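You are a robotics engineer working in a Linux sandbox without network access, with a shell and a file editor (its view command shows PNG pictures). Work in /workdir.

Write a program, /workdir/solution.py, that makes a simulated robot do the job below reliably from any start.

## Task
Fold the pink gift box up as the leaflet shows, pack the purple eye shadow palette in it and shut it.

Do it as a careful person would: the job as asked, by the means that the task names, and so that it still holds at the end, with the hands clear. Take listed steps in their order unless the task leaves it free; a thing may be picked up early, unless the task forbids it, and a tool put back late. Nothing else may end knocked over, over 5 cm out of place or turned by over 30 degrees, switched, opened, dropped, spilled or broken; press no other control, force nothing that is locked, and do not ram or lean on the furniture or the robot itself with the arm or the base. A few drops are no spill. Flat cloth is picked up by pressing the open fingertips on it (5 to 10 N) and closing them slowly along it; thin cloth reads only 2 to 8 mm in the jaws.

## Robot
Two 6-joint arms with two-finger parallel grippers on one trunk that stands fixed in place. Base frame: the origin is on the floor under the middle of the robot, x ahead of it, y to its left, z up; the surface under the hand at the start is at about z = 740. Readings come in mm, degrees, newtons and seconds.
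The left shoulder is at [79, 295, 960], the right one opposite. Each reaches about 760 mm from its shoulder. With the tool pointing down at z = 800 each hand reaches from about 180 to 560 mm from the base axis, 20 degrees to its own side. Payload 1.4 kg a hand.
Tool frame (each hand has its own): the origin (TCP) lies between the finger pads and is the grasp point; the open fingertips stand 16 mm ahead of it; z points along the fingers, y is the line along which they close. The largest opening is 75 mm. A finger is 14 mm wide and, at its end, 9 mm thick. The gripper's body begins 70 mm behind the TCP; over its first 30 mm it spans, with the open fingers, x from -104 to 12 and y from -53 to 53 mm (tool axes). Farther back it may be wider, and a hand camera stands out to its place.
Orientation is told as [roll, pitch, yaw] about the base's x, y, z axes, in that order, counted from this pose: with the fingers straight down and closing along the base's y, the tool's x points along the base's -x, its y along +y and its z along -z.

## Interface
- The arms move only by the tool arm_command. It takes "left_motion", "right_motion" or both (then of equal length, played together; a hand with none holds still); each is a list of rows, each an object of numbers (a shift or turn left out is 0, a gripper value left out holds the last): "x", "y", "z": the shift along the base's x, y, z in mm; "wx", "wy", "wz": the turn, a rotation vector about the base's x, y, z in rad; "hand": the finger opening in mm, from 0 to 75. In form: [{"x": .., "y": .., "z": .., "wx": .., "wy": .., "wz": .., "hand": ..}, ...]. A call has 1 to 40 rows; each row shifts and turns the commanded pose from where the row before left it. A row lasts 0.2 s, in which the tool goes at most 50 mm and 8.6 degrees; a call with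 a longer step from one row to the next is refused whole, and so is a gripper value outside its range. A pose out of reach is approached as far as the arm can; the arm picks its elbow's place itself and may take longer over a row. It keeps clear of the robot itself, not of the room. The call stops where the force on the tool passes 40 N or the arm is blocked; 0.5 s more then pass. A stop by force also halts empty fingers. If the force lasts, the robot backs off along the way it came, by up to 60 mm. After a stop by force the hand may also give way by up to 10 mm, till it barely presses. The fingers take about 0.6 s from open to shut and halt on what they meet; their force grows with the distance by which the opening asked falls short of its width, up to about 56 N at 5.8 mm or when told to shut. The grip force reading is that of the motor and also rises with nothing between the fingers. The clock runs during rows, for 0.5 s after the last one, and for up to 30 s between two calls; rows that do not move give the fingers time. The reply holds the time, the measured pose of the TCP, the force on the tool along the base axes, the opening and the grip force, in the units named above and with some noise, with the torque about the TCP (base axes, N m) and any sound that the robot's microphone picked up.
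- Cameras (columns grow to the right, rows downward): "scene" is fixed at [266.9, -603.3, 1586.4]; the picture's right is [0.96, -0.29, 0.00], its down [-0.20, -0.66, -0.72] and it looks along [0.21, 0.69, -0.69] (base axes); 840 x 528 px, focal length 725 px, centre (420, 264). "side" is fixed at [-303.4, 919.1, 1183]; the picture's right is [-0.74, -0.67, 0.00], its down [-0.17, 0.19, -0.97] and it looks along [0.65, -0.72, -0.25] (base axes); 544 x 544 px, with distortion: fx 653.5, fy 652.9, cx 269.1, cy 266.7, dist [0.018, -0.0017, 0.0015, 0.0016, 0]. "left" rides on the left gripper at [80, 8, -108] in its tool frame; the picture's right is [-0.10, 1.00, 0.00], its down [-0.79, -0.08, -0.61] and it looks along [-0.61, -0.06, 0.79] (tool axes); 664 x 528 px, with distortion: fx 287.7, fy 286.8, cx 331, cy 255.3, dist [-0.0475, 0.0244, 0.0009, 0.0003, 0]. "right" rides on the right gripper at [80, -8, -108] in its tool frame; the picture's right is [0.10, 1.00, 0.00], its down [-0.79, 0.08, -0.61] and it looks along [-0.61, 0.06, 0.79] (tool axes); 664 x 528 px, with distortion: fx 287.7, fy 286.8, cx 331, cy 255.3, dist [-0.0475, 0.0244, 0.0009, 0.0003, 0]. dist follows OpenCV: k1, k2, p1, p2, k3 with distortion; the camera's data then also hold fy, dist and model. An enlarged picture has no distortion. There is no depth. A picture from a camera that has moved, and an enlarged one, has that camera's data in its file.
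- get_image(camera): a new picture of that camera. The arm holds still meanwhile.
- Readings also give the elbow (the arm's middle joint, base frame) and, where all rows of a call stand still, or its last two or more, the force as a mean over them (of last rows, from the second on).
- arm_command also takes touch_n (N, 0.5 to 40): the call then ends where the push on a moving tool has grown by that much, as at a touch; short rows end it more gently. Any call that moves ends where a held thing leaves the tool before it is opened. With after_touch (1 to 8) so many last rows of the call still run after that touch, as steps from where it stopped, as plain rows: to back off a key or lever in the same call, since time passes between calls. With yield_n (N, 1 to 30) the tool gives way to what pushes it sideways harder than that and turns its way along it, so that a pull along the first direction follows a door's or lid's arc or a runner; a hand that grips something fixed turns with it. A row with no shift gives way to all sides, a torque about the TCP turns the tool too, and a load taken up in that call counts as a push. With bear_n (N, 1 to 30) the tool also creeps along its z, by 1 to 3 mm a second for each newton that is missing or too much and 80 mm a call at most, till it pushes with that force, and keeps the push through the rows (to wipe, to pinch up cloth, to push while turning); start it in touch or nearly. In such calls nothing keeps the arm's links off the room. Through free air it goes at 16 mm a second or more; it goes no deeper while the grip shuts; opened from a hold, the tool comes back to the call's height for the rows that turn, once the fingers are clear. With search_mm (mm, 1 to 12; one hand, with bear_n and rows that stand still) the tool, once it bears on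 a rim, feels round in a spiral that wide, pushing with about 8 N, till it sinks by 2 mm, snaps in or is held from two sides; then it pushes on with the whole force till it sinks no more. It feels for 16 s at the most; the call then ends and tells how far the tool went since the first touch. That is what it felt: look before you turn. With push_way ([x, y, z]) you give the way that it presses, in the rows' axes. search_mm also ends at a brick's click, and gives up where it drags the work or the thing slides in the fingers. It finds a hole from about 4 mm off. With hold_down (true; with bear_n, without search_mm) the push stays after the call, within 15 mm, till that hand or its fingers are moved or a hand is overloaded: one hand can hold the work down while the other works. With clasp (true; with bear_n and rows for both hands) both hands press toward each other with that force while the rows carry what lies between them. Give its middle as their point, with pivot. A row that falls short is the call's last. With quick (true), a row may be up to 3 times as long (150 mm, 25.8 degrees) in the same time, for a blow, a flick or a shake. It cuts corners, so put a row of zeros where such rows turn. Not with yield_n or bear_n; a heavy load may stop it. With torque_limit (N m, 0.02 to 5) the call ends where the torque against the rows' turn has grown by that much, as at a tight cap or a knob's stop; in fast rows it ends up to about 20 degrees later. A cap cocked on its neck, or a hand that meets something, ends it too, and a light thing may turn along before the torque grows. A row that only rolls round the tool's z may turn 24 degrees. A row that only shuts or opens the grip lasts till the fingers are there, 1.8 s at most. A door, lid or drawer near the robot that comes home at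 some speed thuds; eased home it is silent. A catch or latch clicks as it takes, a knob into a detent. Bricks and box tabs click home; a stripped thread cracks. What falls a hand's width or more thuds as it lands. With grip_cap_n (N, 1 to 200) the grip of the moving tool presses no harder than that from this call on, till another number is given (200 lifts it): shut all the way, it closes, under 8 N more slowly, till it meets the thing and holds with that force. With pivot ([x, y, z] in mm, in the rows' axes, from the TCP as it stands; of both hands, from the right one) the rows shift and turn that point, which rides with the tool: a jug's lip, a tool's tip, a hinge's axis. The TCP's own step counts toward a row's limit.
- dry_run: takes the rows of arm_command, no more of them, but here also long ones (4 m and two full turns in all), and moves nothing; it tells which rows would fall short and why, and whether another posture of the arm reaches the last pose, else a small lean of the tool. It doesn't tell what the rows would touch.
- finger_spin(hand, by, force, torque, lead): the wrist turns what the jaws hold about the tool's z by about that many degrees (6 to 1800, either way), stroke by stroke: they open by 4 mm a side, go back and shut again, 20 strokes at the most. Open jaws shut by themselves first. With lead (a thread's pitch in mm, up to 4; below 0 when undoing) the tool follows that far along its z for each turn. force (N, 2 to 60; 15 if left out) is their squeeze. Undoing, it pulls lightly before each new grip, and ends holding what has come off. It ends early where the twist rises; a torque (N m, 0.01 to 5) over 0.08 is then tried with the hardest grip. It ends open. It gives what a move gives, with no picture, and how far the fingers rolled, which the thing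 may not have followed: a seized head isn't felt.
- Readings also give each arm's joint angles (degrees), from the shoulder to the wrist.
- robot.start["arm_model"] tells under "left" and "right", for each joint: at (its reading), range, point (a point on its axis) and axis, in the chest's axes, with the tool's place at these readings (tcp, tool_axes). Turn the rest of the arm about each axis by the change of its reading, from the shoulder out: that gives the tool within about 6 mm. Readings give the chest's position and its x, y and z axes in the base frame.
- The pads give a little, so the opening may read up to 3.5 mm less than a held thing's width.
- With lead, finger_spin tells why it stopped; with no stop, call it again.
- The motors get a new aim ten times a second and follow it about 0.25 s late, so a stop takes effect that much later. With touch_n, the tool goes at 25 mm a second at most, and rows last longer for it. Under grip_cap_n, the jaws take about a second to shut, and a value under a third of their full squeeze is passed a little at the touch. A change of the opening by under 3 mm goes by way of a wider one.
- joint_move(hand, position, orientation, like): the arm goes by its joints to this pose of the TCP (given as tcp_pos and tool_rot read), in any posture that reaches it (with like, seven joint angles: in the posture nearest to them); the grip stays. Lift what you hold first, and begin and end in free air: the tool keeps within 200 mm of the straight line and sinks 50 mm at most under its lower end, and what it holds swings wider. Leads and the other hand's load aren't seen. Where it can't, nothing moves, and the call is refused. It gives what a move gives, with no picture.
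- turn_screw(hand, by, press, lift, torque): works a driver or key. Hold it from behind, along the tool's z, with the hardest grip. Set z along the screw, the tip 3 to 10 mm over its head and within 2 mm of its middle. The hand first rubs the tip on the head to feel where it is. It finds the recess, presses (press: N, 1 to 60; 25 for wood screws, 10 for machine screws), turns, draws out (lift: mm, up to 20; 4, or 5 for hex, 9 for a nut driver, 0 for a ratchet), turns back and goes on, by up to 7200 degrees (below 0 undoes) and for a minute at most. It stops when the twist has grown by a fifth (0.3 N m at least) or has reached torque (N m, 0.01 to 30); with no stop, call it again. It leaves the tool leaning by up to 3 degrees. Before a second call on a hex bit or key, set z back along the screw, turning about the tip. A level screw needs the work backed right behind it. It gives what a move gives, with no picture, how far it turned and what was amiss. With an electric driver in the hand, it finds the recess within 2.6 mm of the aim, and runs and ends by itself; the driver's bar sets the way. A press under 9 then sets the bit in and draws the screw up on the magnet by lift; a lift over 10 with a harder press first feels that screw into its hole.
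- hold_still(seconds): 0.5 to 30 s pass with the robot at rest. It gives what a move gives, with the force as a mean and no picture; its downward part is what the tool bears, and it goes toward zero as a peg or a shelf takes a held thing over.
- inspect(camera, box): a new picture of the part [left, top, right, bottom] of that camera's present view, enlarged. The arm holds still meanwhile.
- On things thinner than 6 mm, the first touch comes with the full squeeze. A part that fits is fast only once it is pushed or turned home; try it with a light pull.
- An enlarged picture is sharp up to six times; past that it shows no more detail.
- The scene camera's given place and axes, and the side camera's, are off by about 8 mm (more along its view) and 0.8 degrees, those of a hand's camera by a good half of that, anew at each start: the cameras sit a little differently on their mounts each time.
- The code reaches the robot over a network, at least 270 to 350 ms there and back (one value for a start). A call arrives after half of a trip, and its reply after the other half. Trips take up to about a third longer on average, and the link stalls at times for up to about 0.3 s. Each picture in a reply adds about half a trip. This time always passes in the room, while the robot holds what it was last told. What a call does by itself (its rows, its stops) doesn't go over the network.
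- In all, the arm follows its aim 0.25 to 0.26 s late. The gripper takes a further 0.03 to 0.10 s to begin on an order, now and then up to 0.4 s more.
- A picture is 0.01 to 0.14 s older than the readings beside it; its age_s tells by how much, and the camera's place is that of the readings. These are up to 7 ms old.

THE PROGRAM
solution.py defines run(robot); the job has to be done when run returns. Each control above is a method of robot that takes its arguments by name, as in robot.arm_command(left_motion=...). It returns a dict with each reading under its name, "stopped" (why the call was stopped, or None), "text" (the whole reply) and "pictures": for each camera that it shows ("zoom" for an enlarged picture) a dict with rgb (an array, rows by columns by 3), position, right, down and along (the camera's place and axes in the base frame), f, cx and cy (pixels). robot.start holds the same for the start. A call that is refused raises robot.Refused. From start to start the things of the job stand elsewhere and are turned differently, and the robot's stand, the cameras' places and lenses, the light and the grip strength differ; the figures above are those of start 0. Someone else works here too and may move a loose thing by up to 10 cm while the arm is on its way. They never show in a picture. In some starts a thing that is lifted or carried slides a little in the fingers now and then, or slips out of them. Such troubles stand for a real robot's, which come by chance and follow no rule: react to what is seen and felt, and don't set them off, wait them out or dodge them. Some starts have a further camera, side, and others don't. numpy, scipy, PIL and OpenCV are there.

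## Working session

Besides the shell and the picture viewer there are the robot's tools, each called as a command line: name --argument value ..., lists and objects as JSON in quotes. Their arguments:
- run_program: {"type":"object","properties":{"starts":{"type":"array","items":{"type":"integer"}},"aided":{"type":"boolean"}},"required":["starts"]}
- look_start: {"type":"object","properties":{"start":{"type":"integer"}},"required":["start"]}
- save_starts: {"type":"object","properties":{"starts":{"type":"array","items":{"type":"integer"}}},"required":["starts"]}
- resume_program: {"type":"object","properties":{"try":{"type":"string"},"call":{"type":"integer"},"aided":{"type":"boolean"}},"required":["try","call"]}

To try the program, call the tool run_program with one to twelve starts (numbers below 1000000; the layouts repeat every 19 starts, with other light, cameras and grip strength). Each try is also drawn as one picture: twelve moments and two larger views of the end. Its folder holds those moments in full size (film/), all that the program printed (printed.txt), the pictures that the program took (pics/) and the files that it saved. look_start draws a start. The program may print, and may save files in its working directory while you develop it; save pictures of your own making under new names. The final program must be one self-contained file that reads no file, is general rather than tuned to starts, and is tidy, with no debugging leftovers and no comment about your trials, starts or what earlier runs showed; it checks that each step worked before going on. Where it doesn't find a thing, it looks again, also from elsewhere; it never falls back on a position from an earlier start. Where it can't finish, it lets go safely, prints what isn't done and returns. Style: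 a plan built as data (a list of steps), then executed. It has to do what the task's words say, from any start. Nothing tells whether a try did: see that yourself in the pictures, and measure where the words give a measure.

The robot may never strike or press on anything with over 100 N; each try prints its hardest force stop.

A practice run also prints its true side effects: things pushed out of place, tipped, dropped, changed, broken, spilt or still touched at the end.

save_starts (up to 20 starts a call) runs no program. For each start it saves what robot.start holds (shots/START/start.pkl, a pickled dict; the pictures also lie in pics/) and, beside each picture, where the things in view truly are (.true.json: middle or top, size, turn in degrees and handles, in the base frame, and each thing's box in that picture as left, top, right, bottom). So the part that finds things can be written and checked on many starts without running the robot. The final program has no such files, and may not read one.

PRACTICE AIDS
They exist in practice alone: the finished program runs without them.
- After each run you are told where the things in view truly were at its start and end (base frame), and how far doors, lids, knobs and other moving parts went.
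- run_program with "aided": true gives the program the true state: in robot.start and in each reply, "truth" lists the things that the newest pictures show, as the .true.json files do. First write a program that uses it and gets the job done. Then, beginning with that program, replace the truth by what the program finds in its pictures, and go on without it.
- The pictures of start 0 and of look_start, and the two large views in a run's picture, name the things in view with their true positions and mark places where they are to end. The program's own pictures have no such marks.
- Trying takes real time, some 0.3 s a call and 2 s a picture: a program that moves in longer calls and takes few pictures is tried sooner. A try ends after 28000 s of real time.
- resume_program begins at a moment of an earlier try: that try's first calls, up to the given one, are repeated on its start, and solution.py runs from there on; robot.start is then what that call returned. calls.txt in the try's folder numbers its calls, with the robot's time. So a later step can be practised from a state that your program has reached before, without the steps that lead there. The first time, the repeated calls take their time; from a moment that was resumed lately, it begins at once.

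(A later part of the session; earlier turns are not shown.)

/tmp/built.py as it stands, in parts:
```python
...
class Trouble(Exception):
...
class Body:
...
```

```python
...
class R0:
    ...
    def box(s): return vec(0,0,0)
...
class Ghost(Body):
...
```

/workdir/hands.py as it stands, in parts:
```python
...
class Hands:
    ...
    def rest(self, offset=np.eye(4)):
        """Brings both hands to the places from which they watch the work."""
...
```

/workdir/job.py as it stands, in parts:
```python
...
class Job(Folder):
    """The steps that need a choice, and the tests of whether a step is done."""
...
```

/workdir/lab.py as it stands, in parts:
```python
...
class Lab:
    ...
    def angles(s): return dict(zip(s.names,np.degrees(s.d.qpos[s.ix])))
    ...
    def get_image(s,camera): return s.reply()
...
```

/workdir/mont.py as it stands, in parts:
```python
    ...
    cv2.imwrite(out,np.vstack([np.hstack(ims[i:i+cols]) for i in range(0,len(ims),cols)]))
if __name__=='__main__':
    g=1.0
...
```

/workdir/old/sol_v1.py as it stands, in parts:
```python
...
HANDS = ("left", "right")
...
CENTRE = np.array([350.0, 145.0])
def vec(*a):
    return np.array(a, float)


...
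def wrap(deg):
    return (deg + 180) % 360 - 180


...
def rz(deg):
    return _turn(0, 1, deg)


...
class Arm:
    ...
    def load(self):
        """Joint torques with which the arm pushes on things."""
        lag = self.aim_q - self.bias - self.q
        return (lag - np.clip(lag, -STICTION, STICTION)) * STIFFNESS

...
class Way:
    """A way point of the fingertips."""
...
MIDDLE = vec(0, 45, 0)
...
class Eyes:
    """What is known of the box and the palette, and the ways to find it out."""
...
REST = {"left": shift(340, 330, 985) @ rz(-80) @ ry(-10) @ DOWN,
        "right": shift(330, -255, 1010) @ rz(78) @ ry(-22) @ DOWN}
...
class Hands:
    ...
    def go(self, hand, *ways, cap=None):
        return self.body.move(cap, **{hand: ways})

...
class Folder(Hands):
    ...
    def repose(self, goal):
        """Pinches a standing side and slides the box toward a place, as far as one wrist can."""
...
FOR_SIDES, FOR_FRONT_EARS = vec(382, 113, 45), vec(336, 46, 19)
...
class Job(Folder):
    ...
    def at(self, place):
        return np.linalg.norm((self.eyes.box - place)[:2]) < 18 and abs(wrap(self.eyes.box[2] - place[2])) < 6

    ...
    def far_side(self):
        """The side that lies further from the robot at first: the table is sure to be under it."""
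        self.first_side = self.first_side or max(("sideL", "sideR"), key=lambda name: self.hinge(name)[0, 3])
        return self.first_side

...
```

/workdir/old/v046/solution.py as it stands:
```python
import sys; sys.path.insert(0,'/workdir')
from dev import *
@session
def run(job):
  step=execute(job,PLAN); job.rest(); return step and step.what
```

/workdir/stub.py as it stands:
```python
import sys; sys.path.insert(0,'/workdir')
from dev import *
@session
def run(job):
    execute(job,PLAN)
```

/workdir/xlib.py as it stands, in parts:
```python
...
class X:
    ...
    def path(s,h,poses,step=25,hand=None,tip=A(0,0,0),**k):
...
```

View /workdir/pics/m108.png

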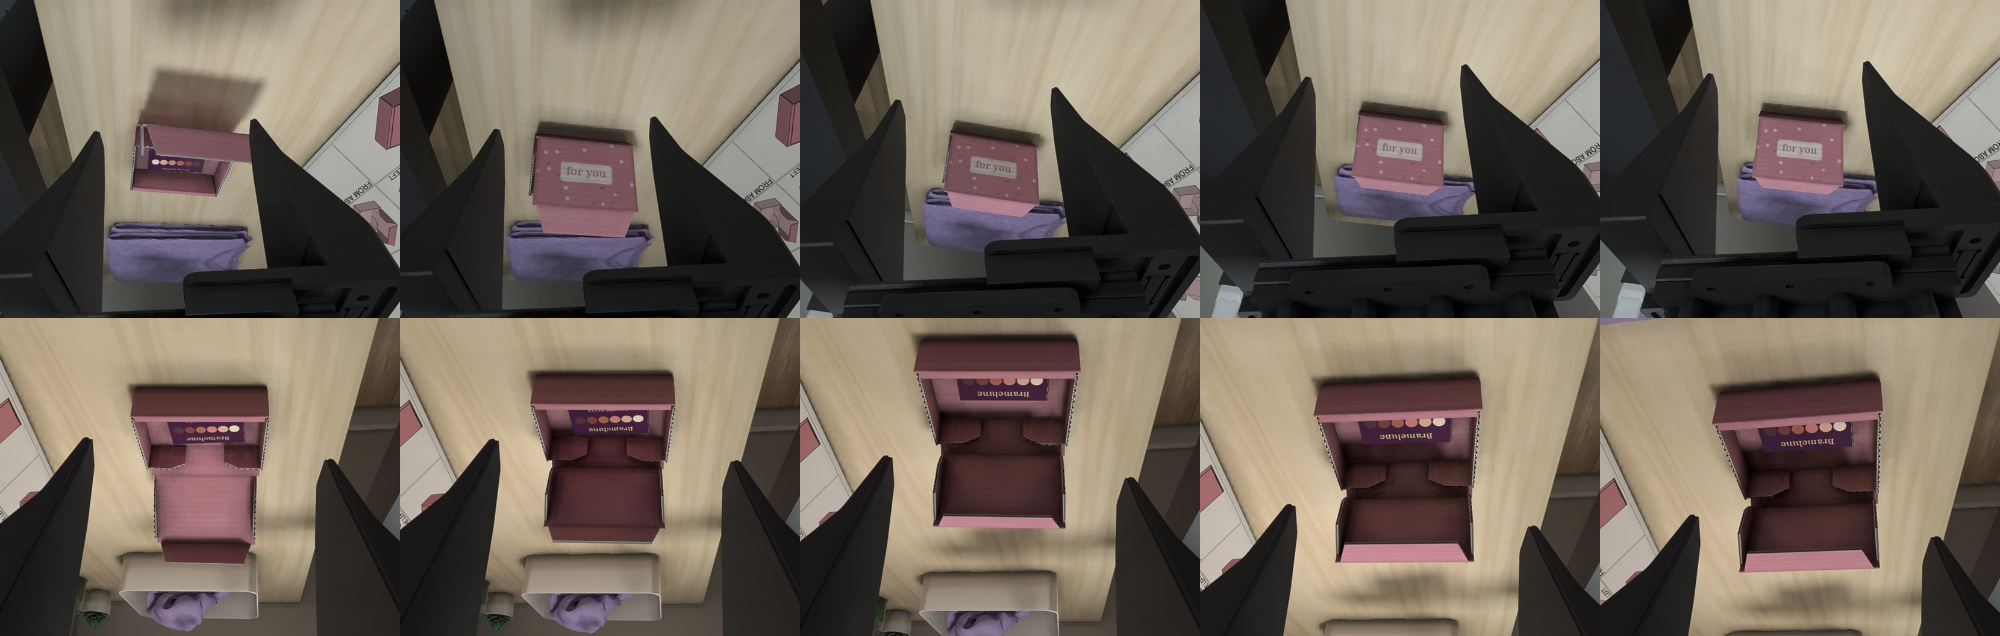

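```bash
cd /workdir; ls runs/051_start108/film; grep -A14 "step shut the lid" runs/050_start*/say.txt | grep -v "^--" | cut -d/ -f2- | cut -c1-190 | head -90
```

```text
00_0s.png
01_45s.png
02_87s.png
03_145s.png
04_247s.png
05_362s.png
06_569s.png
07_754s.png
08_928s.png
09_1152s.png
10_1355s.png
11_1608s.png
050_start58/say.txt:508 step shut the lid
050_start58/say.txt-   515 lower l [-30.  -3.  58.] F[-2.  0. -9.] r [-118.   -0.    6.] F[ -1.  -0. -14.] back=90.6 lid=63.1 flap=54.3 wingL=95.9 wingR=95.6
050_start58/say.txt-   521 tuck l [-31.  -2.  58.] F[-7. -0. -7.] r [-92.   2.  63.] F[ 6. -0. -0.] back=90.6 lid=62.8 flap=140.6 wingL=95.9 wingR=95.6
050_start58/say.txt-   522 sink l [-34.  -1.  53.] F[ -8.   0. -10.] r [-99.   2.  43.] F[6. 0. 1.] back=90.6 lid=73.9 flap=131.9 wingL=95.9 wingR=95.6
050_start58/say.txt-   523 in l [-47.  -3.  51.] F[  0.  -0. -11.] r [-128.    5.   59.] F[-2.  0.  6.] back=85.9 lid=82.8 flap=92.0 wingL=95.8 wingR=95.4
050_start58/say.txt-   526 held [-47.  -3.  45.] tilt -1 F [  2.  -0. -15.] w 49.6 g 0 back=86.9 lid=92.4 flap=86.9
050_start58/say.txt-   FIT 532 t=1533 q 0.94 [379.  19.  -3.] err [-0.3 -1.4 -0.3] back 86/87, lid 94/92, flap 59/87
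050_start60/say.txt:487 step shut the lid
050_start60/say.txt-   494 lower l [-28.  -0.  56.] F[-3. -0. -9.] r [-121.   -1.    6.] F[  1.   0. -16.] back=90.6 lid=63.7 flap=58.6 wingL=91.4 wingR=92.2
050_start60/say.txt-   500 tuck l [-29.   1.  57.] F[-7. -0. -7.] r [-95.  -1.  64.] F[ 7. -0. -3.] back=90.6 lid=63.3 flap=138.5 wingL=91.4 wingR=92.2
050_start60/say.txt-   501 sink l [-31.   1.  53.] F[ -7.   0. -11.] r [-101.   -1.   45.] F[ 7. -0. -2.] back=90.6 lid=73.7 flap=130.7 wingL=91.4 wingR=92.2
050_start60/say.txt-   502 in l [-44.   1.  47.] F[  0.  -0. -10.] r [-127.    2.   64.] F[-1. -0.  3.] back=86.2 lid=85.4 flap=91.2 wingL=91.2 wingR=91.9
050_start60/say.txt-   505 held [-43.  -1.  43.] tilt -0 F [  2.  -0. -16.] w 49.7 g 0 back=87.1 lid=94.9 flap=84.6
050_start60/say.txt-   FIT 511 t=1468 q 0.96 [376.  28.  -4.] err [-0.3  0.3  0. ] back 90/87, lid 92/95, flap 59/85
050_start62/say.txt:536 step shut the lid
050_start62/say.txt-   541 lower l [-31.   0.  57.] F[-2. -0. -9.] r [-121.   -4.    6.] F[  1.   1. -16.] back=90.6 lid=62.5 flap=52.2 wingL=93.2 wingR=95.2
050_start62/say.txt-   547 tuck l [-31.   1.  57.] F[-7. -0. -6.] r [-95.  -1.  63.] F[ 8. -0. -3.] back=90.4 lid=62.6 flap=140.9 wingL=93.2 wingR=95.2
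050_start62/say.txt-   548 sink l [-33.   2.  52.] F[ -8.  -0. -10.] r [-100.   -2.   45.] F[ 8.  0. -1.] back=89.6 lid=74.4 flap=131.8 wingL=93.2 wingR=95.2
050_start62/say.txt-   549 in l [-37.  -0.  49.] F[ -1.  -0. -10.] r [-124.   -1.   69.] F[ 0.  0. -0.] back=88.8 lid=82.1 flap=94.8 wingL=93.2 wingR=95.2
050_start62/say.txt-   552 held [-35.  -2.  44.] tilt 1 F [  1.   0. -16.] w 50.1 g 0 back=87.1 lid=94.0 flap=85.5
050_start62/say.txt-   FIT 558 t=1630 q 0.93 [378.  43.  -4.] err [ 0.1  2.2 -0.6] back 89/87, lid 92/94, flap 53/86
050_start64/say.txt:487 step shut the lid
050_start64/say.txt-   494 lower l [-31.  -1.  57.] F[-2. -0. -9.] r [-121.   -3.    6.] F[  1.   0. -16.] back=90.6 lid=62.7 flap=62.9 wingL=92.9 wingR=91.4
050_start64/say.txt-   500 tuck l [-31.   0.  57.] F[-6. -0. -6.] r [-96.  -1.  64.] F[ 6. -0. -2.] back=90.6 lid=62.4 flap=138.4 wingL=92.9 wingR=91.4
050_start64/say.txt-   501 sink l [-34.   1.  52.] F[ -7.  -0. -10.] r [-103.   -1.   45.] F[ 6.  0. -0.] back=90.6 lid=73.7 flap=129.3 wingL=92.9 wingR=91.4
050_start64/say.txt-   502 in l [-45.   0.  49.] F[ 0. -1. -9.] r [-124.   -0.   70.] F[-0.  0.  1.] back=86.0 lid=83.4 flap=91.9 wingL=92.6 wingR=91.0
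050_start64/say.txt-   505 held [-45.  -2.  45.] tilt -1 F [  2.  -1. -16.] w 49.6 g 0 back=87.0 lid=93.1 flap=86.4
050_start64/say.txt-   FIT 511 t=1470 q 0.98 [373.  25.  -5.] err [1.3 0.7 0.8] back 85/87, lid 94/93, flap 62/86
050_start67/say.txt:500 step shut the lid
050_start67/say.txt-   507 lower l [-30.  -1.  58.] F[-2.  0. -9.] r [-121.   -3.    6.] F[  1.   1. -16.] back=90.6 lid=63.1 flap=55.3 wingL=94.2 wingR=91.7
050_start67/say.txt-   513 tuck l [-30.  -0.  58.] F[-7. -0. -7.] r [-93.   0.  64.] F[ 7. -0. -2.] back=90.5 lid=62.9 flap=141.2 wingL=94.2 wingR=91.7
050_start67/say.txt-   514 sink l [-33.   1.  52.] F[ -8.  -0. -10.] r [-101.   -0.   44.] F[ 7.  0. -0.] back=90.5 lid=74.3 flap=131.7 wingL=94.2 wingR=91.7
050_start67/say.txt-   515 in l [-47.  -0.  50.] F[  1.  -0. -10.] r [-126.    1.   70.] F[-0.  0.  1.] back=85.9 lid=83.2 flap=91.9 wingL=93.8 wingR=91.4
050_start67/say.txt-   518 held [-46.  -2.  46.] tilt -2 F [  2.  -0. -16.] w 49.7 g 0 back=87.0 lid=93.1 flap=86.3
050_start67/say.txt-   FIT 524 t=1517 q 0.95 [373.  28.  -5.] err [0.5 0.5 0.2] back 88/87, lid 90/91, flap 53/88
050_start68/say.txt:436 step shut the lid
050_start68/say.txt-   440 lower l [-30.  -1.  56.] F[-2.  0. -8.] r [-121.   -4.    6.] F[  1.   1. -15.] back=90.6 lid=63.0 flap=55.7 wingL=93.8 wingR=92.2
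050_start68/say.txt-   444 tuck l [-30.   0.  57.] F[-7. -0. -6.] r [-97.  -0.  66.] F[ 9. -0. -4.] back=90.5 lid=63.0 flap=138.9 wingL=93.8 wingR=92.2
050_start68/say.txt-   445 sink l [-31.   1.  51.] F[ -8.  -0. -10.] r [-103.   -1.   46.] F[ 8. -0. -1.] back=88.7 lid=76.6 flap=127.5 wingL=93.8 wingR=92.2
050_start68/say.txt-   446 in l [-35.  -1.  49.] F[ -1.  -0. -10.] r [-124.   -0.   70.] F[ 0.  0. -0.] back=90.6 lid=80.9 flap=96.7 wingL=93.8 wingR=92.2
050_start68/say.txt-   449 held [-32.  -3.  44.] tilt 1 F [  0.   0. -16.] w 50.0 g 0 back=87.2 lid=94.5 flap=85.0
050_start68/say.txt-   FIT 455 t=1334 q 0.98 [376.  41.  -4.] err [ 1.  -0.4  0.2] back 86/87, lid 95/94, flap 55/85
050_start70/say.txt:481 step shut the lid
050_start70/say.txt-   488 lower l [-29.  -2.  58.] F[ -3.   0. -11.] r [-119.   -3.    6.] F[  1.  -0. -15.] back=90.6 lid=63.1 flap=62.5 wingL=94.5 wingR=92.0
050_start70/say.txt-   494 tuck l [-30.  -1.  58.] F[-7. -0. -8.] r [-94.  -3.  65.] F[ 7. -0. -3.] back=90.6 lid=63.0 flap=138.5 wingL=94.5 wingR=92.0
050_start70/say.txt-   495 sink l [-32.  -0.  53.] F[ -7.   0. -11.] r [-101.   -3.   47.] F[ 7. -0. -2.] back=90.6 lid=73.4 flap=129.1 wingL=94.5 wingR=92.0
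050_start70/say.txt-   496 in l [-35.  -3.  49.] F[ -1.   0. -11.] r [-122.   -1.   70.] F[0. 0. 0.] back=90.5 lid=80.9 flap=96.7 wingL=94.5 wingR=92.0
050_start70/say.txt-   499 held [-31.  -4.  44.] tilt 1 F [  1.   0. -16.] w 49.9 g 0 back=87.2 lid=94.7 flap=84.9
050_start70/say.txt-   FIT 505 t=1509 q 0.97 [373.  36.  -4.] err [ 0.2 -1.3  0.6] back 87/87, lid 95/95, flap 62/85, wingL 106/94
050_start71/say.txt:565 step shut the lid
050_start71/say.txt-   572 lower l [-29.   2.  55.] F[-2. -1. -8.] r [-123.   -4.    6.] F[  1.   1. -16.] back=90.6 lid=63.3 flap=57.4 wingL=93.4 wingR=96.9
050_start71/say.txt-   578 tuck l [-29.   3.  56.] F[-7. -1. -6.] r [-94.  -2.  64.] F[ 7.  0. -3.] back=90.2 lid=63.4 flap=139.5 wingL=93.4 wingR=96.9
050_start71/say.txt-   579 sink l [-31.   4.  51.] F[-7. -1. -9.] r [-101.   -3.   44.] F[ 7.  0. -1.] back=89.1 lid=76.0 flap=129.6 wingL=93.4 wingR=96.9
050_start71/say.txt-   580 in l [-35.   1.  48.] F[-1. -1. -9.] r [-122.   -2.   69.] F[-0.  0.  1.] back=87.7 lid=83.6 flap=93.3 wingL=93.4 wingR=96.9
050_start71/say.txt-   583 held [-34.  -1.  44.] tilt 1 F [  0.  -1. -16.] w 49.4 g 0 back=87.1 lid=94.1 flap=85.5
050_start71/say.txt-   FIT 589 t=1688 q 0.97 [377.  42.   2.] err [-1.3 -0.8 -0.5] back 86/87, lid 95/94, flap 57/86
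050_start72/say.txt:481 step shut the lid
050_start72/say.txt-   488 lower l [-31.  -2.  57.] F[-1.  0. -8.] r [-122.   -0.    7.] F[  3.  -1. -18.] back=90.6 lid=63.3 flap=56.1 wingL=89.5 wingR=95.2
050_start72/say.txt-   494 tuck l [-37.  -2.  58.] F[-5.  0. -6.] r [-106.    2.   53.] F[ 8.  0. -1.] back=88.9 lid=62.0 flap=127.2 wingL=89.5 wingR=95.2
050_start72/say.txt-   495 more l [-36.  -1.  59.] F[-6.  0. -6.] r [-103.    1.   54.] F[ 9.  0. -2.] back=86.9 lid=64.1 flap=128.3 wingL=89.5 wingR=95.2
050_start72/say.txt-   496 sink l [-36.  -1.  55.] F[ -7.   0. -11.] r [-108.    1.   38.] F[ 9.  0. -1.] back=84.7 lid=75.8 flap=123.4 wingL=89.1 wingR=94.6
050_start72/say.txt-   497 in l [-52.  -1.  61.] F[  1.  -1. -14.] r [-127.    1.   50.] F[-3.  1.  7.] back=84.8 lid=76.5 flap=120.2 wingL=88.9 wingR=94.4
050_start72/say.txt-   500 held [-47.  -4.  44.] tilt -2 F [  3.  -0. -15.] w 50.0 g 0 back=87.0 lid=93.8 flap=85.7
050_start72/say.txt-   FIT 506 t=1448 q 0.97 [376.  15.  -5.] err [ 0.1 -1.5  0.2] back 86/87, lid 94/94, flap 54/86
050_start74/say.txt:502 step shut the lid
050_start74/say.txt-   509 lower l [-29.   1.  57.] F[-2. -0. -9.] r [-118.   -2.    4.] F[  0.  -1. -14.] back=90.6 lid=63.1 flap=56.9 wingL=92.9 wingR=95.3
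050_start74/say.txt-   515 tuck l [-30.   2.  58.] F[-7. -0. -6.] r [-94.  -2.  63.] F[ 7. -0. -2.] back=90.6 lid=62.8 flap=140.2 wingL=92.9 wingR=95.3
050_start74/say.txt-   516 sink l [-32.   3.  52.] F[ -7.   0. -10.] r [-101.   -3.   45.] F[7. 0. 0.] back=90.3 lid=74.3 flap=131.2 wingL=92.9 wingR=95.3
050_start74/say.txt-   517 in l [-43.   2.  50.] F[  0.  -0. -10.] r [-122.   -0.   71.] F[-1.  0.  1.] back=86.1 lid=83.8 flap=91.8 wingL=92.8 wingR=95.1
050_start74/say.txt-   520 held [-43.   1.  44.] tilt -1 F [  2.  -0. -15.] w 49.5 g 0 back=87.0 lid=92.8 flap=86.6
050_start74/say.txt-   FIT 526 t=1526 q 0.95 [372.  29.  -6.] err [ 0.3 -0.2 -0.4] back 86/87, lid 93/92, flap 56/87
050_start75/say.txt:467 step shut the lid
050_start75/say.txt-   474 lower l [-28.   7.  56.] F[-2.  0. -8.] r [-119.   -3.    7.] F[  0.   0. -16.] back=90.6 lid=63.1 flap=56.9 wingL=89.3 wingR=98.5
050_start75/say.txt-   480 tuck l [-28.   8.  56.] F[-6. -0. -5.] r [-94.  -2.  63.] F[ 7.  0. -2.] back=90.6 lid=63.0 flap=139.9 wingL=89.3 wingR=98.5
050_start75/say.txt-   481 sink l [-30.   8.  51.] F[-7. -0. -8.] r [-100.   -2.   44.] F[ 7.  1. -0.] back=90.6 lid=74.1 flap=131.5 wingL=89.3 wingR=98.5
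050_start75/say.txt-   482 in l [-47.   8.  49.] F[ 2. -1. -8.] r [-128.    1.   50.] F[-2.  0.  7.] back=85.8 lid=82.4 flap=105.6 wingL=89.2 wingR=98.3
050_start75/say.txt-   485 held [-46.   6.  44.] tilt -1 F [  3.  -1. -13.] w 49.7 g 0 back=87.0 lid=93.1 flap=86.3
050_start75/say.txt-   FIT 491 t=1450 q 0.94 [370.  30.  -1.] err [-1.7  1.1  0.3] back 88/87, lid 92/93, flap 57/87
```

View /workdir/runs/051_start108/film/10_1355s.png

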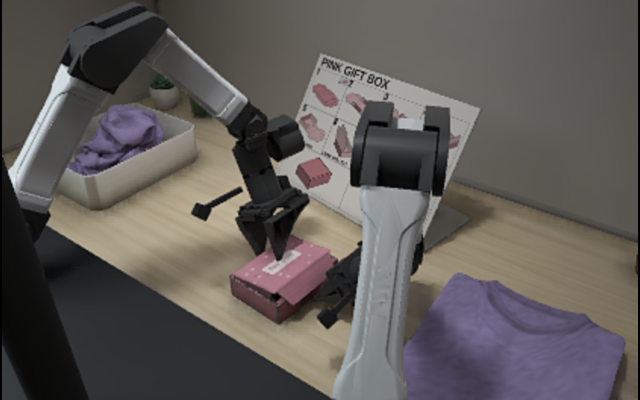

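```bash
cd /workdir; cp stub.py solution.py; rm -f resume.txt.bak; cat resume.txt; grep -c "" runs/051_start108/calls.txt; grep -n "" runs/051_start108/calls.txt | sed -n 1,3p
```

```text
047_start44 126
544
1:1 3.6 s arm_command
2:2 7.3 s arm_command
3:3 7.5 s get_image
```

```bash
cd /workdir; cat > solution.py <<'E'
import numpy as np
def run(robot):
    print(robot.start['text'])
    for c in ('scene','right','left'):
        r=robot.get_image(camera=c)
    for t in r.get('truth',[]): print({k:v for k,v in t.items() if k in('name','centre','yaw','now')})
    try: robot.get_image(camera='side')
    except Exception as e: print(e)
E
```

```text
(no output)
```

resume_program --try "051_start108" --call 457 --aided true

```text
start 108: the program ran to its end; ended at 1334 s after 4 calls; force stops 1, the hardest at 41 N; side effects: none; picture: runs/052_start108/film.png
truly, at the start (base frame, mm): pink gift box middle [422.0, 172.0, 741.0], turned -52.0 degrees; purple eye shadow palette middle [438.0, -26.0, 749.0], turned 172.0 degrees; pink gift box inside top [424.0, 173.0, 743.0], turned -52.0 degrees; pink gift box left side middle [361.0, 249.0, 741.0], turned to -0.0 degrees (shut 90.0, open 0.0); folded lilac t-shirt middle [419.0, -334.0, 769.0], turned -89.0 degrees; pink gift box left back ear middle [422.0, 297.0, 741.0], turned to 0.0 degrees (shut 90.0, open 0.0); pink gift box left front ear middle [298.0, 199.0, 741.0], turned to -0.0 degrees (shut 90.0, open 0.0); folded lilac t-shirt middle [436.0, -329.0, 749.0], turned -91.0 degrees; pink gift box left lid wing middle [489.0, 336.0, 741.0], turned to 0.0 degrees (shut 90.0, open 0.0); pink gift box front wall middle [361.0, 124.0, 741.0], turned to -0.0 degrees (shut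 90.0, open 0.0); pink gift box back wall middle [484.0, 221.0, 741.0], turned to -0.0 degrees (shut 90.0, open 0.0); pink gift box wall top middle [341.0, 108.0, 741.0], turned to -0.0 degrees (shut 90.0, open 0.0); pink gift box inner wall middle [322.0, 93.0, 741.0], turned to 0.0 degrees (shut 90.0, open 0.0); pink gift box lid middle [541.0, 266.0, 741.0], turned to -0.0 degrees (shut 90.0, open 0.0); pink gift box right side middle [483.0, 95.0, 741.0], turned to -0.0 degrees (shut 90.0, open 0.0); pink gift box right back ear middle [544.0, 143.0, 741.0], turned to 0.0 degrees (shut 90.0, open 0.0)
truly, at the end (base frame, mm): pink gift box middle [306.0, 228.0, 742.0], turned -69.0 degrees; purple eye shadow palette middle [385.0, 50.0, 749.0], turned 0.0 degrees; pink gift box inside top [308.0, 229.0, 743.0], turned -69.0 degrees; pink gift box right back ear middle [414.0, 166.0, 749.0], turned to -1.5 degrees (shut 90.0, open 0.0); pink gift box right lid wing middle [481.0, 202.0, 742.0], turned to -0.1 degrees (shut 90.0, open 0.0); pink gift box right side middle [341.0, 138.0, 750.0], turned to 22.1 degrees (shut 90.0, open 0.0); pink gift box right front ear middle [266.0, 109.0, 750.0], turned to 0.2 degrees (shut 90.0, open 0.0); pink gift box back wall middle [379.0, 256.0, 742.0], turned to 0.0 degrees (shut 90.0, open 0.0); pink gift box lid middle [447.0, 283.0, 742.0], turned to 0.0 degrees (shut 90.0, open 0.0); pink gift box lid flap middle [511.0, 308.0, 742.0], turned to 0.0 degrees (shut 90.0, open 0.0); gift box leaflet middle [720.0, 88.0, 873.0], turned -101.0 degrees; pink gift box front wall middle [233.0, 200.0, 742.0], turned to 0.1 degrees (shut 90.0, open 0.0); pink gift box left lid wing middle [418.0, 365.0, 742.0], turned to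 0.3 degrees (shut 90.0, open 0.0); pink gift box wall top middle [210.0, 191.0, 742.0], turned to -0.1 degrees (shut 90.0, open 0.0); pink gift box left back ear middle [343.0, 347.0, 742.0], turned to 0.3 degrees (shut 90.0, open 0.0); pink gift box inner wall middle [187.0, 182.0, 742.0], turned to -0.0 degrees (shut 90.0, open 0.0)
truly, parts that move: pink gift box left side turns from 90 (shut) to 0 (open) degrees: -0 at the start, -0 to 0.7 on the way, 0.5 at the end; pink gift box left back ear turns from 90 (shut) to 0 (open) degrees: 0 at the start, 0 to 0.5 on the way, 0.3 at the end; pink gift box left front ear turns from 90 (shut) to 0 (open) degrees: -0 at the start, -0 to 0.3 on the way, 0.2 at the end; pink gift box left lid wing turns from 90 (shut) to 0 (open) degrees: 0 at the start, 0 to 0.3 on the way, 0.3 at the end; pink gift box front wall turns from 90 (shut) to 0 (open) degrees: -0 at the start, -0 to 0.5 on the way, 0.1 at the end; pink gift box back wall turns from 90 (shut) to 0 (open) degrees: -0 at the start, -0.2 to 3.5 on the way, 0 at the end; pink gift box wall top turns from 90 (shut) to 0 (open) degrees: -0 at the start, -0.1 to -0 on the way, -0.1 at the end; pink gift box inner wall turns from 90 (shut) to 0 (open) degrees: 0 at the start, 0 to 0 on the way, -0 at the end
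clock: 1332.5
left_tcp_pos: [474.1, 96.2, 785.7]
left_tool_rot: [-6.3, -5.0, -6.7]
left_ft_force: [-3.4, 0.2, 0.1]
left_moment: [-0.04, -0.01, -0.07]
left_grip_width: 49.9
left_grasp_force: 0.1
left_joint angles: [23.0, 55.3, 0.0, 67.6, 50.6, 85.3, 16.3]
left_elbow: [278.3, 205.5, 1108.0]
right_tcp_pos: [378.5, -24.7, 750.8]
right_tool_rot: [44.4, 0.8, -6.3]
right_ft_force: [0.9, 0.4, 15.6]
right_moment: [0.12, 0.04, 0.0]
right_grip_width: 0.2
right_grasp_force: 40.7
right_joint angles: [23.8, 45.8, 0.0, 113.6, -4.9, 52.4, 39.2]
right_elbow: [251.8, -214.9, 1144.4]
left joints allow a turn about the tool's z of: [140.0, -100.0]
chest position: [-0.2, 0.1, 960.1]
chest axes: [[1.0, 0.0, 0.0002], [0.0, 1.0, 0.0], [-0.0002, 0.0, 1.0]]
stops so far: 2, the hardest at 41 N
{'name': 'pink gift box', 'centre': [306.0, 228.0, 742.0], 'yaw': -69.0}
{'name': 'purple eye shadow palette', 'centre': [385.0, 50.0, 749.0], 'yaw': 0.0}
{'name': 'pink gift box inside', 'yaw': -69.0}
{'name': 'pink gift box right back ear', 'centre': [414.0, 166.0, 749.0], 'now': -1.5}
{'name': 'pink gift box right lid wing', 'centre': [481.0, 202.0, 742.0], 'now': -0.1}
{'name': 'pink gift box right side', 'centre': [341.0, 138.0, 750.0], 'now': 22.1}
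{'name': 'pink gift box right front ear', 'centre': [266.0, 109.0, 750.0], 'now': 0.2}
{'name': 'pink gift box back wall', 'centre': [379.0, 256.0, 742.0], 'now': 0.0}
{'name': 'pink gift box lid', 'centre': [447.0, 283.0, 742.0], 'now': 0.0}
{'name': 'pink gift box lid flap', 'centre': [511.0, 308.0, 742.0], 'now': 0.0}
{'name': 'gift box leaflet', 'centre': [720.0, 88.0, 873.0], 'yaw': -101.0}
{'name': 'pink gift box front wall', 'centre': [233.0, 200.0, 742.0], 'now': 0.1}
{'name': 'pink gift box left lid wing', 'centre': [418.0, 365.0, 742.0], 'now': 0.3}
{'name': 'pink gift box wall top', 'centre': [210.0, 191.0, 742.0], 'now': -0.1}
{'name': 'pink gift box left back ear', 'centre': [343.0, 347.0, 742.0], 'now': 0.3}
{'name': 'pink gift box inner wall', 'centre': [187.0, 182.0, 742.0], 'now': -0.0}
```

```bash
cd /workdir; cp old/sol_v1.py solution.py
cat > /tmp/rp.py <<'E'
import sys; sys.path.insert(0,'/workdir')
from ghost import *
import glob
CALS=[]
for f in sorted(glob.glob('/workdir/runs/050_*/states.pkl')+glob.glob('/workdir/runs/047_*/states.pkl')):
    st=pickle.load(open(f,'rb')); a=pickle.loads(st[max(st)])[0]; CALS.append({h:a[h]['cal'] for h in HANDS})
class G2(G):
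    def pinch(s,hand,T,opening): s.used=hand[0]; s.go(hand,Way(T))
def mk(box,ang,cal):
    b=Ghost(R0()); b.least=(99,''); b.w=2; e=Eyes(b); e.box=vec(*box); e.angles.update(ang); j=G2(b,e)
    for h in HANDS: b.arms[h].cal=cal[h]; b.arms[h].goal=REST[h]
    return j
def seq(j,goal):
    out=[]
    for n in range(8):
        if j.at(goal): return True,out
        try: j.repose(goal)
        except Trouble as x: return False,out+[str(x)]
        j.eyes.box[2]=wrap(j.eyes.box[2]); out.append((j.used,*j.eyes.box.round().astype(int).tolist()))
        for h in HANDS: j.arms[h].goal=REST[h]
    return False,out
if __name__=='__main__':
    rs=np.random.RandomState(0); bad=0; ns=[]
    for yaw in range(-180,180,int(sys.argv[1])):
      for k in range(int(sys.argv[2])):
        mid=CENTRE+rs.uniform(-20,20,2); y=yaw+rs.uniform(-5,5); box=np.r_[mid-(rz(y)[:2,:2]@MIDDLE[:2]),y]
        j=mk(box,{},CALS[rs.randint(len(CALS))]); side=j.far_side(); j.eyes.angles[side]=rs.uniform(76,88)
        ok,out=seq(j,FOR_SIDES); ns.append(len(out))
        if not ok or k==0 and len(sys.argv)>3: print(ok,box.round(),side,out)
        bad+=not ok
    print(bad,len(ns),np.bincount(ns))
E
export OMP_NUM_THREADS=1; time python /tmp/rp.py 15 3 v; python /tmp/lay.py | cut -c1-110
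```

```text
True [ 351.  199. -179.] sideL [('l', 382, 113, 45)]
True [ 333.  195. -166.] sideL [('l', 382, 113, 45)]
True [ 322.  173. -147.] sideL [('l', 383, 168, 129), ('l', 382, 113, 45)]
True [ 339.  185. -138.] sideL [('l', 396, 173, 125), ('l', 382, 113, 45)]
True [ 307.  166. -119.] sideL [('l', 339, 101, -12), ('r', 382, 113, 45)]
True [ 305.  175. -104.] sideL [('l', 338, 109, -15), ('r', 382, 113, 45)]
True [296. 149. -94.] sideL [('l', 332, 102, -18), ('r', 382, 113, 45)]
True [293. 135. -73.] sideR [('l', 382, 113, 45)]
True [303. 136. -61.] sideR [('l', 382, 113, 45)]
True [316. 121. -41.] sideR [('l', 382, 113, 45)]
True [345. 118. -28.] sideR [('l', 382, 113, 45)]
True [338.  99. -19.] sideR [('l', 382, 113, 45)]
True [347.  94.  -3.] sideR [('l', 382, 113, 45)]
True [355. 110.  19.] sideR [('l', 382, 113, 45)]
True [357. 107.  34.] sideR [('l', 382, 113, 45)]
True [397.  97.  42.] sideR [('l', 382, 113, 45)]
True [402. 114.  64.] sideR [('l', 382, 113, 45)]
True [395. 120.  77.] sideR [('l', 382, 113, 45)]
True [397. 152.  95.] sideL [('l', 382, 113, 45)]
True [405. 159. 102.] sideL [('l', 382, 113, 45)]
True [399. 189. 123.] sideL [('l', 382, 113, 45)]
True [394. 172. 134.] sideL [('l', 382, 113, 45)]
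True [380. 173. 149.] sideL [('l', 382, 113, 45)]
True [355. 176. 168.] sideL [('l', 382, 113, 45)]
0 72 [ 2 53 17]
0 [512. 181. 116.] [472. 161.] [484. -55.  96.] edge 285.0 [array([ 469., -334.])]
1 [472.  84.  -2.] [474. 129.] [ 620.  -92. -170.] edge 335.0 [array([ 519., -334.])]
2 [491.  48. -30.] [514.  87.] [ 400. -135.  -95.] edge 285.0 [array([ 469., -384.])]
3 [273. 123. -31.] [296. 162.] [ 321. -181.  144.] edge 185.0 [array([ 369., -434.])]
4 [513.   2.  29.] [491.  41.] [ 430. -174.  120.] edge 285.0 [array([ 469., -484.])]
5 [384.  36.  40.] [355.  70.] [ 224. -192.  172.] edge 0 []
6 [334. 159.  -1.] [335. 204.] [ 238.  -63. -179.] edge 0 []
7 [373. 186. -96.] [418. 181.] [352. -36. 166.] edge 185.0 [array([ 369., -284.])]
8 [ 503.  232. -117.] [543. 212.] [589. -35. 179.] edge 335.0 [array([ 519., -334.])]
9 [454. 136. -83.] [499. 141.] [440. -57.  33.] edge 285.0 [array([ 469., -334.])]
10 [517. 168. 160.] [502. 126.] [ 614. -155.  -30.] edge 335.0 [array([ 519., -434.]), array([575., 540.])]
11 [536.  79.  73.] [493.  92.] [ 511. -124. -180.] edge 285.0 [array([ 469., -384.])]
12 [532. 152.  77.] [488. 162.] [531. -70. -16.] edge 285.0 [array([ 469., -334.])]
13 [422. 172. -52.] [457. 200.] [438. -26. 172.] edge 235.0 [array([ 419., -334.])]
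14 [ 420.   82. -128.] [455.  54.] [ 325. -142.  160.] edge 235.0 [array([ 419., -384.])]
15 [429. 185.  82.] [384. 191.] [258. -57. 150.] edge 0 []
16 [ 382.  210. -126.] [418. 184.] [ 445.  -50. -145.] edge 235.0 [array([ 419., -334.])]
17 [513. 175. -70.] [555. 190.] [ 409. -126. -148.] edge 335.0 [array([ 519., -384.])]
18 [462.  74. 104.] [418.  63.] [ 426. -235.  -69.] edge 185.0 [array([ 369., -484.]), array([425., 490.])]
real	0m19.358s
user	0m17.089s
sys	0m0.527s
```

```bash
cd /workdir; cat > solution.py <<'E'
import sys; sys.path.insert(0,'/workdir')
from dev import *
def run(robot):
    body=Body(robot); j=Job(body,Eyes(body)); j.rest()
    real=robot.dry_run
    class R:
        def __getattr__(s,n): return getattr(robot,n)
        def dry_run(s,**k):
            r=real(**k); print('   ',list(k),len(list(k.values())[0]),r['text'][:330].replace('\n',' | ')); return r
    body.robot=R()
    j.travel=lambda hand,T,o=None:(_ for _ in ()).throw(Trouble('ok %s'%hand))
    for box in ((341,104,-19),(332,102,-18),(338,109,-15),(335,100,-25),(345,100,-8)):
        j.eyes.box=vec(*box); j.eyes.angles['sideL']=82; print(box)
        try: j.repose(FOR_SIDES)
        except Trouble as e: print(e)
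E
```

```text
(no output)
```

run_program --starts '[103]'

```text
start 103: the program ran to its end; ended at 14 s after 17 calls; force stops 0; side effects: none; picture: runs/053_start103/film.png
truly, at the start (base frame, mm): pink gift box middle [503.0, 232.0, 741.0], turned -117.0 degrees; purple eye shadow palette middle [589.0, -35.0, 749.0], turned 179.0 degrees; pink gift box inside top [505.0, 231.0, 743.0], turned -117.0 degrees; folded lilac t-shirt middle [519.0, -334.0, 769.0], turned -89.0 degrees; folded lilac t-shirt middle [536.0, -329.0, 749.0], turned -91.0 degrees; pink gift box right front ear middle [387.0, 180.0, 741.0], turned to -0.0 degrees (shut 90.0, open 0.0); pink gift box inner wall middle [389.0, 289.0, 741.0], turned to 0.0 degrees (shut 90.0, open 0.0); pink gift box wall top middle [411.0, 278.0, 741.0], turned to -0.0 degrees (shut 90.0, open 0.0); pink gift box front wall middle [433.0, 267.0, 741.0], turned to -0.0 degrees (shut 90.0, open 0.0); pink gift box right side middle [459.0, 144.0, 741.0], turned to -0.0 degrees (shut 90.0, open 0.0); pink gift box left front ear middle [475.0, 355.0, 741.0], turned to -0.0 degrees (shut 90.0, open 0.0); pink gift box left side middle [547.0, 319.0, 741.0], turned to -0.0 degrees (shut 90.0, open 0.0); pink gift box right back ear middle [528.0, 109.0, 741.0], turned to 0.0 degrees (shut 90.0, open 0.0); pink gift box back wall middle [573.0, 197.0, 741.0], turned to -0.0 degrees (shut 90.0, open 0.0); pink gift box left back ear middle [616.0, 284.0, 741.0], turned to 0.0 degrees (shut 90.0, open 0.0); pink gift box right lid wing middle [601.0, 84.0, 741.0], turned to 0.0 degrees (shut 90.0, open 0.0)
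truly, at the end (base frame, mm): pink gift box middle [503.0, 232.0, 741.0], turned -117.0 degrees; purple eye shadow palette middle [589.0, -35.0, 749.0], turned 179.0 degrees; pink gift box inside top [505.0, 231.0, 743.0], turned -117.0 degrees; pink gift box inner wall middle [389.0, 289.0, 741.0], turned to 0.0 degrees (shut 90.0, open 0.0); pink gift box wall top middle [411.0, 278.0, 741.0], turned to -0.0 degrees (shut 90.0, open 0.0); pink gift box front wall middle [433.0, 267.0, 741.0], turned to -0.0 degrees (shut 90.0, open 0.0); pink gift box left front ear middle [475.0, 355.0, 741.0], turned to -0.0 degrees (shut 90.0, open 0.0); pink gift box right front ear middle [387.0, 180.0, 741.0], turned to -0.0 degrees (shut 90.0, open 0.0); folded lilac t-shirt middle [519.0, -334.0, 769.0], turned -89.0 degrees; pink gift box left side middle [547.0, 319.0, 741.0], turned to -0.0 degrees (shut 90.0, open 0.0); pink gift box right side middle [459.0, 144.0, 741.0], turned to -0.0 degrees (shut 90.0, open 0.0); folded lilac t-shirt middle [536.0, -329.0, 749.0], turned -91.0 degrees; pink gift box back wall middle [573.0, 197.0, 741.0], turned to -0.0 degrees (shut 90.0, open 0.0); pink gift box left back ear middle [616.0, 284.0, 741.0], turned to 0.0 degrees (shut 90.0, open 0.0); pink gift box right back ear middle [528.0, 109.0, 741.0], turned to 0.0 degrees (shut 90.0, open 0.0); pink gift box lid middle [638.0, 164.0, 741.0], turned to -0.0 degrees (shut 90.0, open 0.0)
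truly, parts that move: pink gift box right front ear turns from 90 (shut) to 0 (open) degrees: -0 at the start, -0 to -0 on the way, -0 at the end; pink gift box inner wall turns from 90 (shut) to 0 (open) degrees: 0 at the start, 0 to 0 on the way, 0 at the end; pink gift box wall top turns from 90 (shut) to 0 (open) degrees: -0 at the start, -0 to -0 on the way, -0 at the end; pink gift box front wall turns from 90 (shut) to 0 (open) degrees: -0 at the start, -0 to -0 on the way, -0 at the end; pink gift box right side turns from 90 (shut) to 0 (open) degrees: -0 at the start, -0 to -0 on the way, -0 at the end; pink gift box left front ear turns from 90 (shut) to 0 (open) degrees: -0 at the start, -0 to -0 on the way, -0 at the end; pink gift box left side turns from 90 (shut) to 0 (open) degrees: -0 at the start, -0 to -0 on the way, -0 at the end; pink gift box right back ear turns from 90 (shut) to 0 (open) degrees: 0 at the start, 0 to 0 on the way, 0 at the end
(341, 104, -19)
    ['right_motion'] 17 right hand would fall short: row 6, 7 (row 6: the arm would meet the other arm; short by 32.0 mm and 1.0 degrees; another posture of the arm reaches the last pose)
    ['left_motion'] 16 every row is in reach
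ok left
(332, 102, -18)
    ['right_motion'] 17 right hand would fall short: row 6, 7 (row 6: the arm would meet the other arm; short by 29.0 mm and 1.0 degrees; another posture of the arm reaches the last pose)
    ['right_motion'] 16 right hand would fall short: row 6, 7 (row 6: the arm would meet the other arm; short by 29.0 mm and 1.0 degrees; another posture of the arm reaches the last pose)
    ['right_motion'] 14 right hand would fall short: row 6, 7 (row 6: the arm would meet the other arm; short by 29.0 mm and 1.0 degrees; another posture of the arm reaches the last pose)
    ['right_motion'] 12 right hand would fall short: row 6, 7 (row 6: the arm would meet the other arm; short by 29.0 mm and 1.0 degrees; another posture of the arm reaches the last pose)
    ['left_motion'] 19 every row is in reach
ok left
(338, 109, -15)
    ['right_motion'] 17 right hand would fall short: row 6, 7 (row 6: the arm would meet the other arm; short by 35.0 mm and 1.0 degrees; another posture of the arm reaches the last pose)
    ['left_motion'] 16 every row is in reach
ok left
(335, 100, -25)
    ['right_motion'] 18 right hand would fall short: row 7, 8 (row 7: the arm would meet the other arm; short by 41.0 mm and 1.0 degrees; another posture of the arm reaches the last pose)
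    ['right_motion'] 17 right hand would fall short: row 7, 8 (row 7: the arm would meet the other arm; short by 41.0 mm and 1.0 degrees; another posture of the arm reaches the last pose)
    ['right_motion'] 15 right hand would fall short: row 7, 8 (row 7: the arm would meet the other arm; short by 41.0 mm and 1.0 degrees; another posture of the arm reaches the last pose)
    ['right_motion'] 13 right hand would fall short: row 7, 8 (row 7: the arm would meet the other arm; short by 41.0 mm and 1.0 degrees; another posture of the arm reaches the last pose)
    ['left_motion'] 19 every row is in reach
ok left
(345, 100, -8)
    ['right_motion'] 17 every row is in reach
ok right
```

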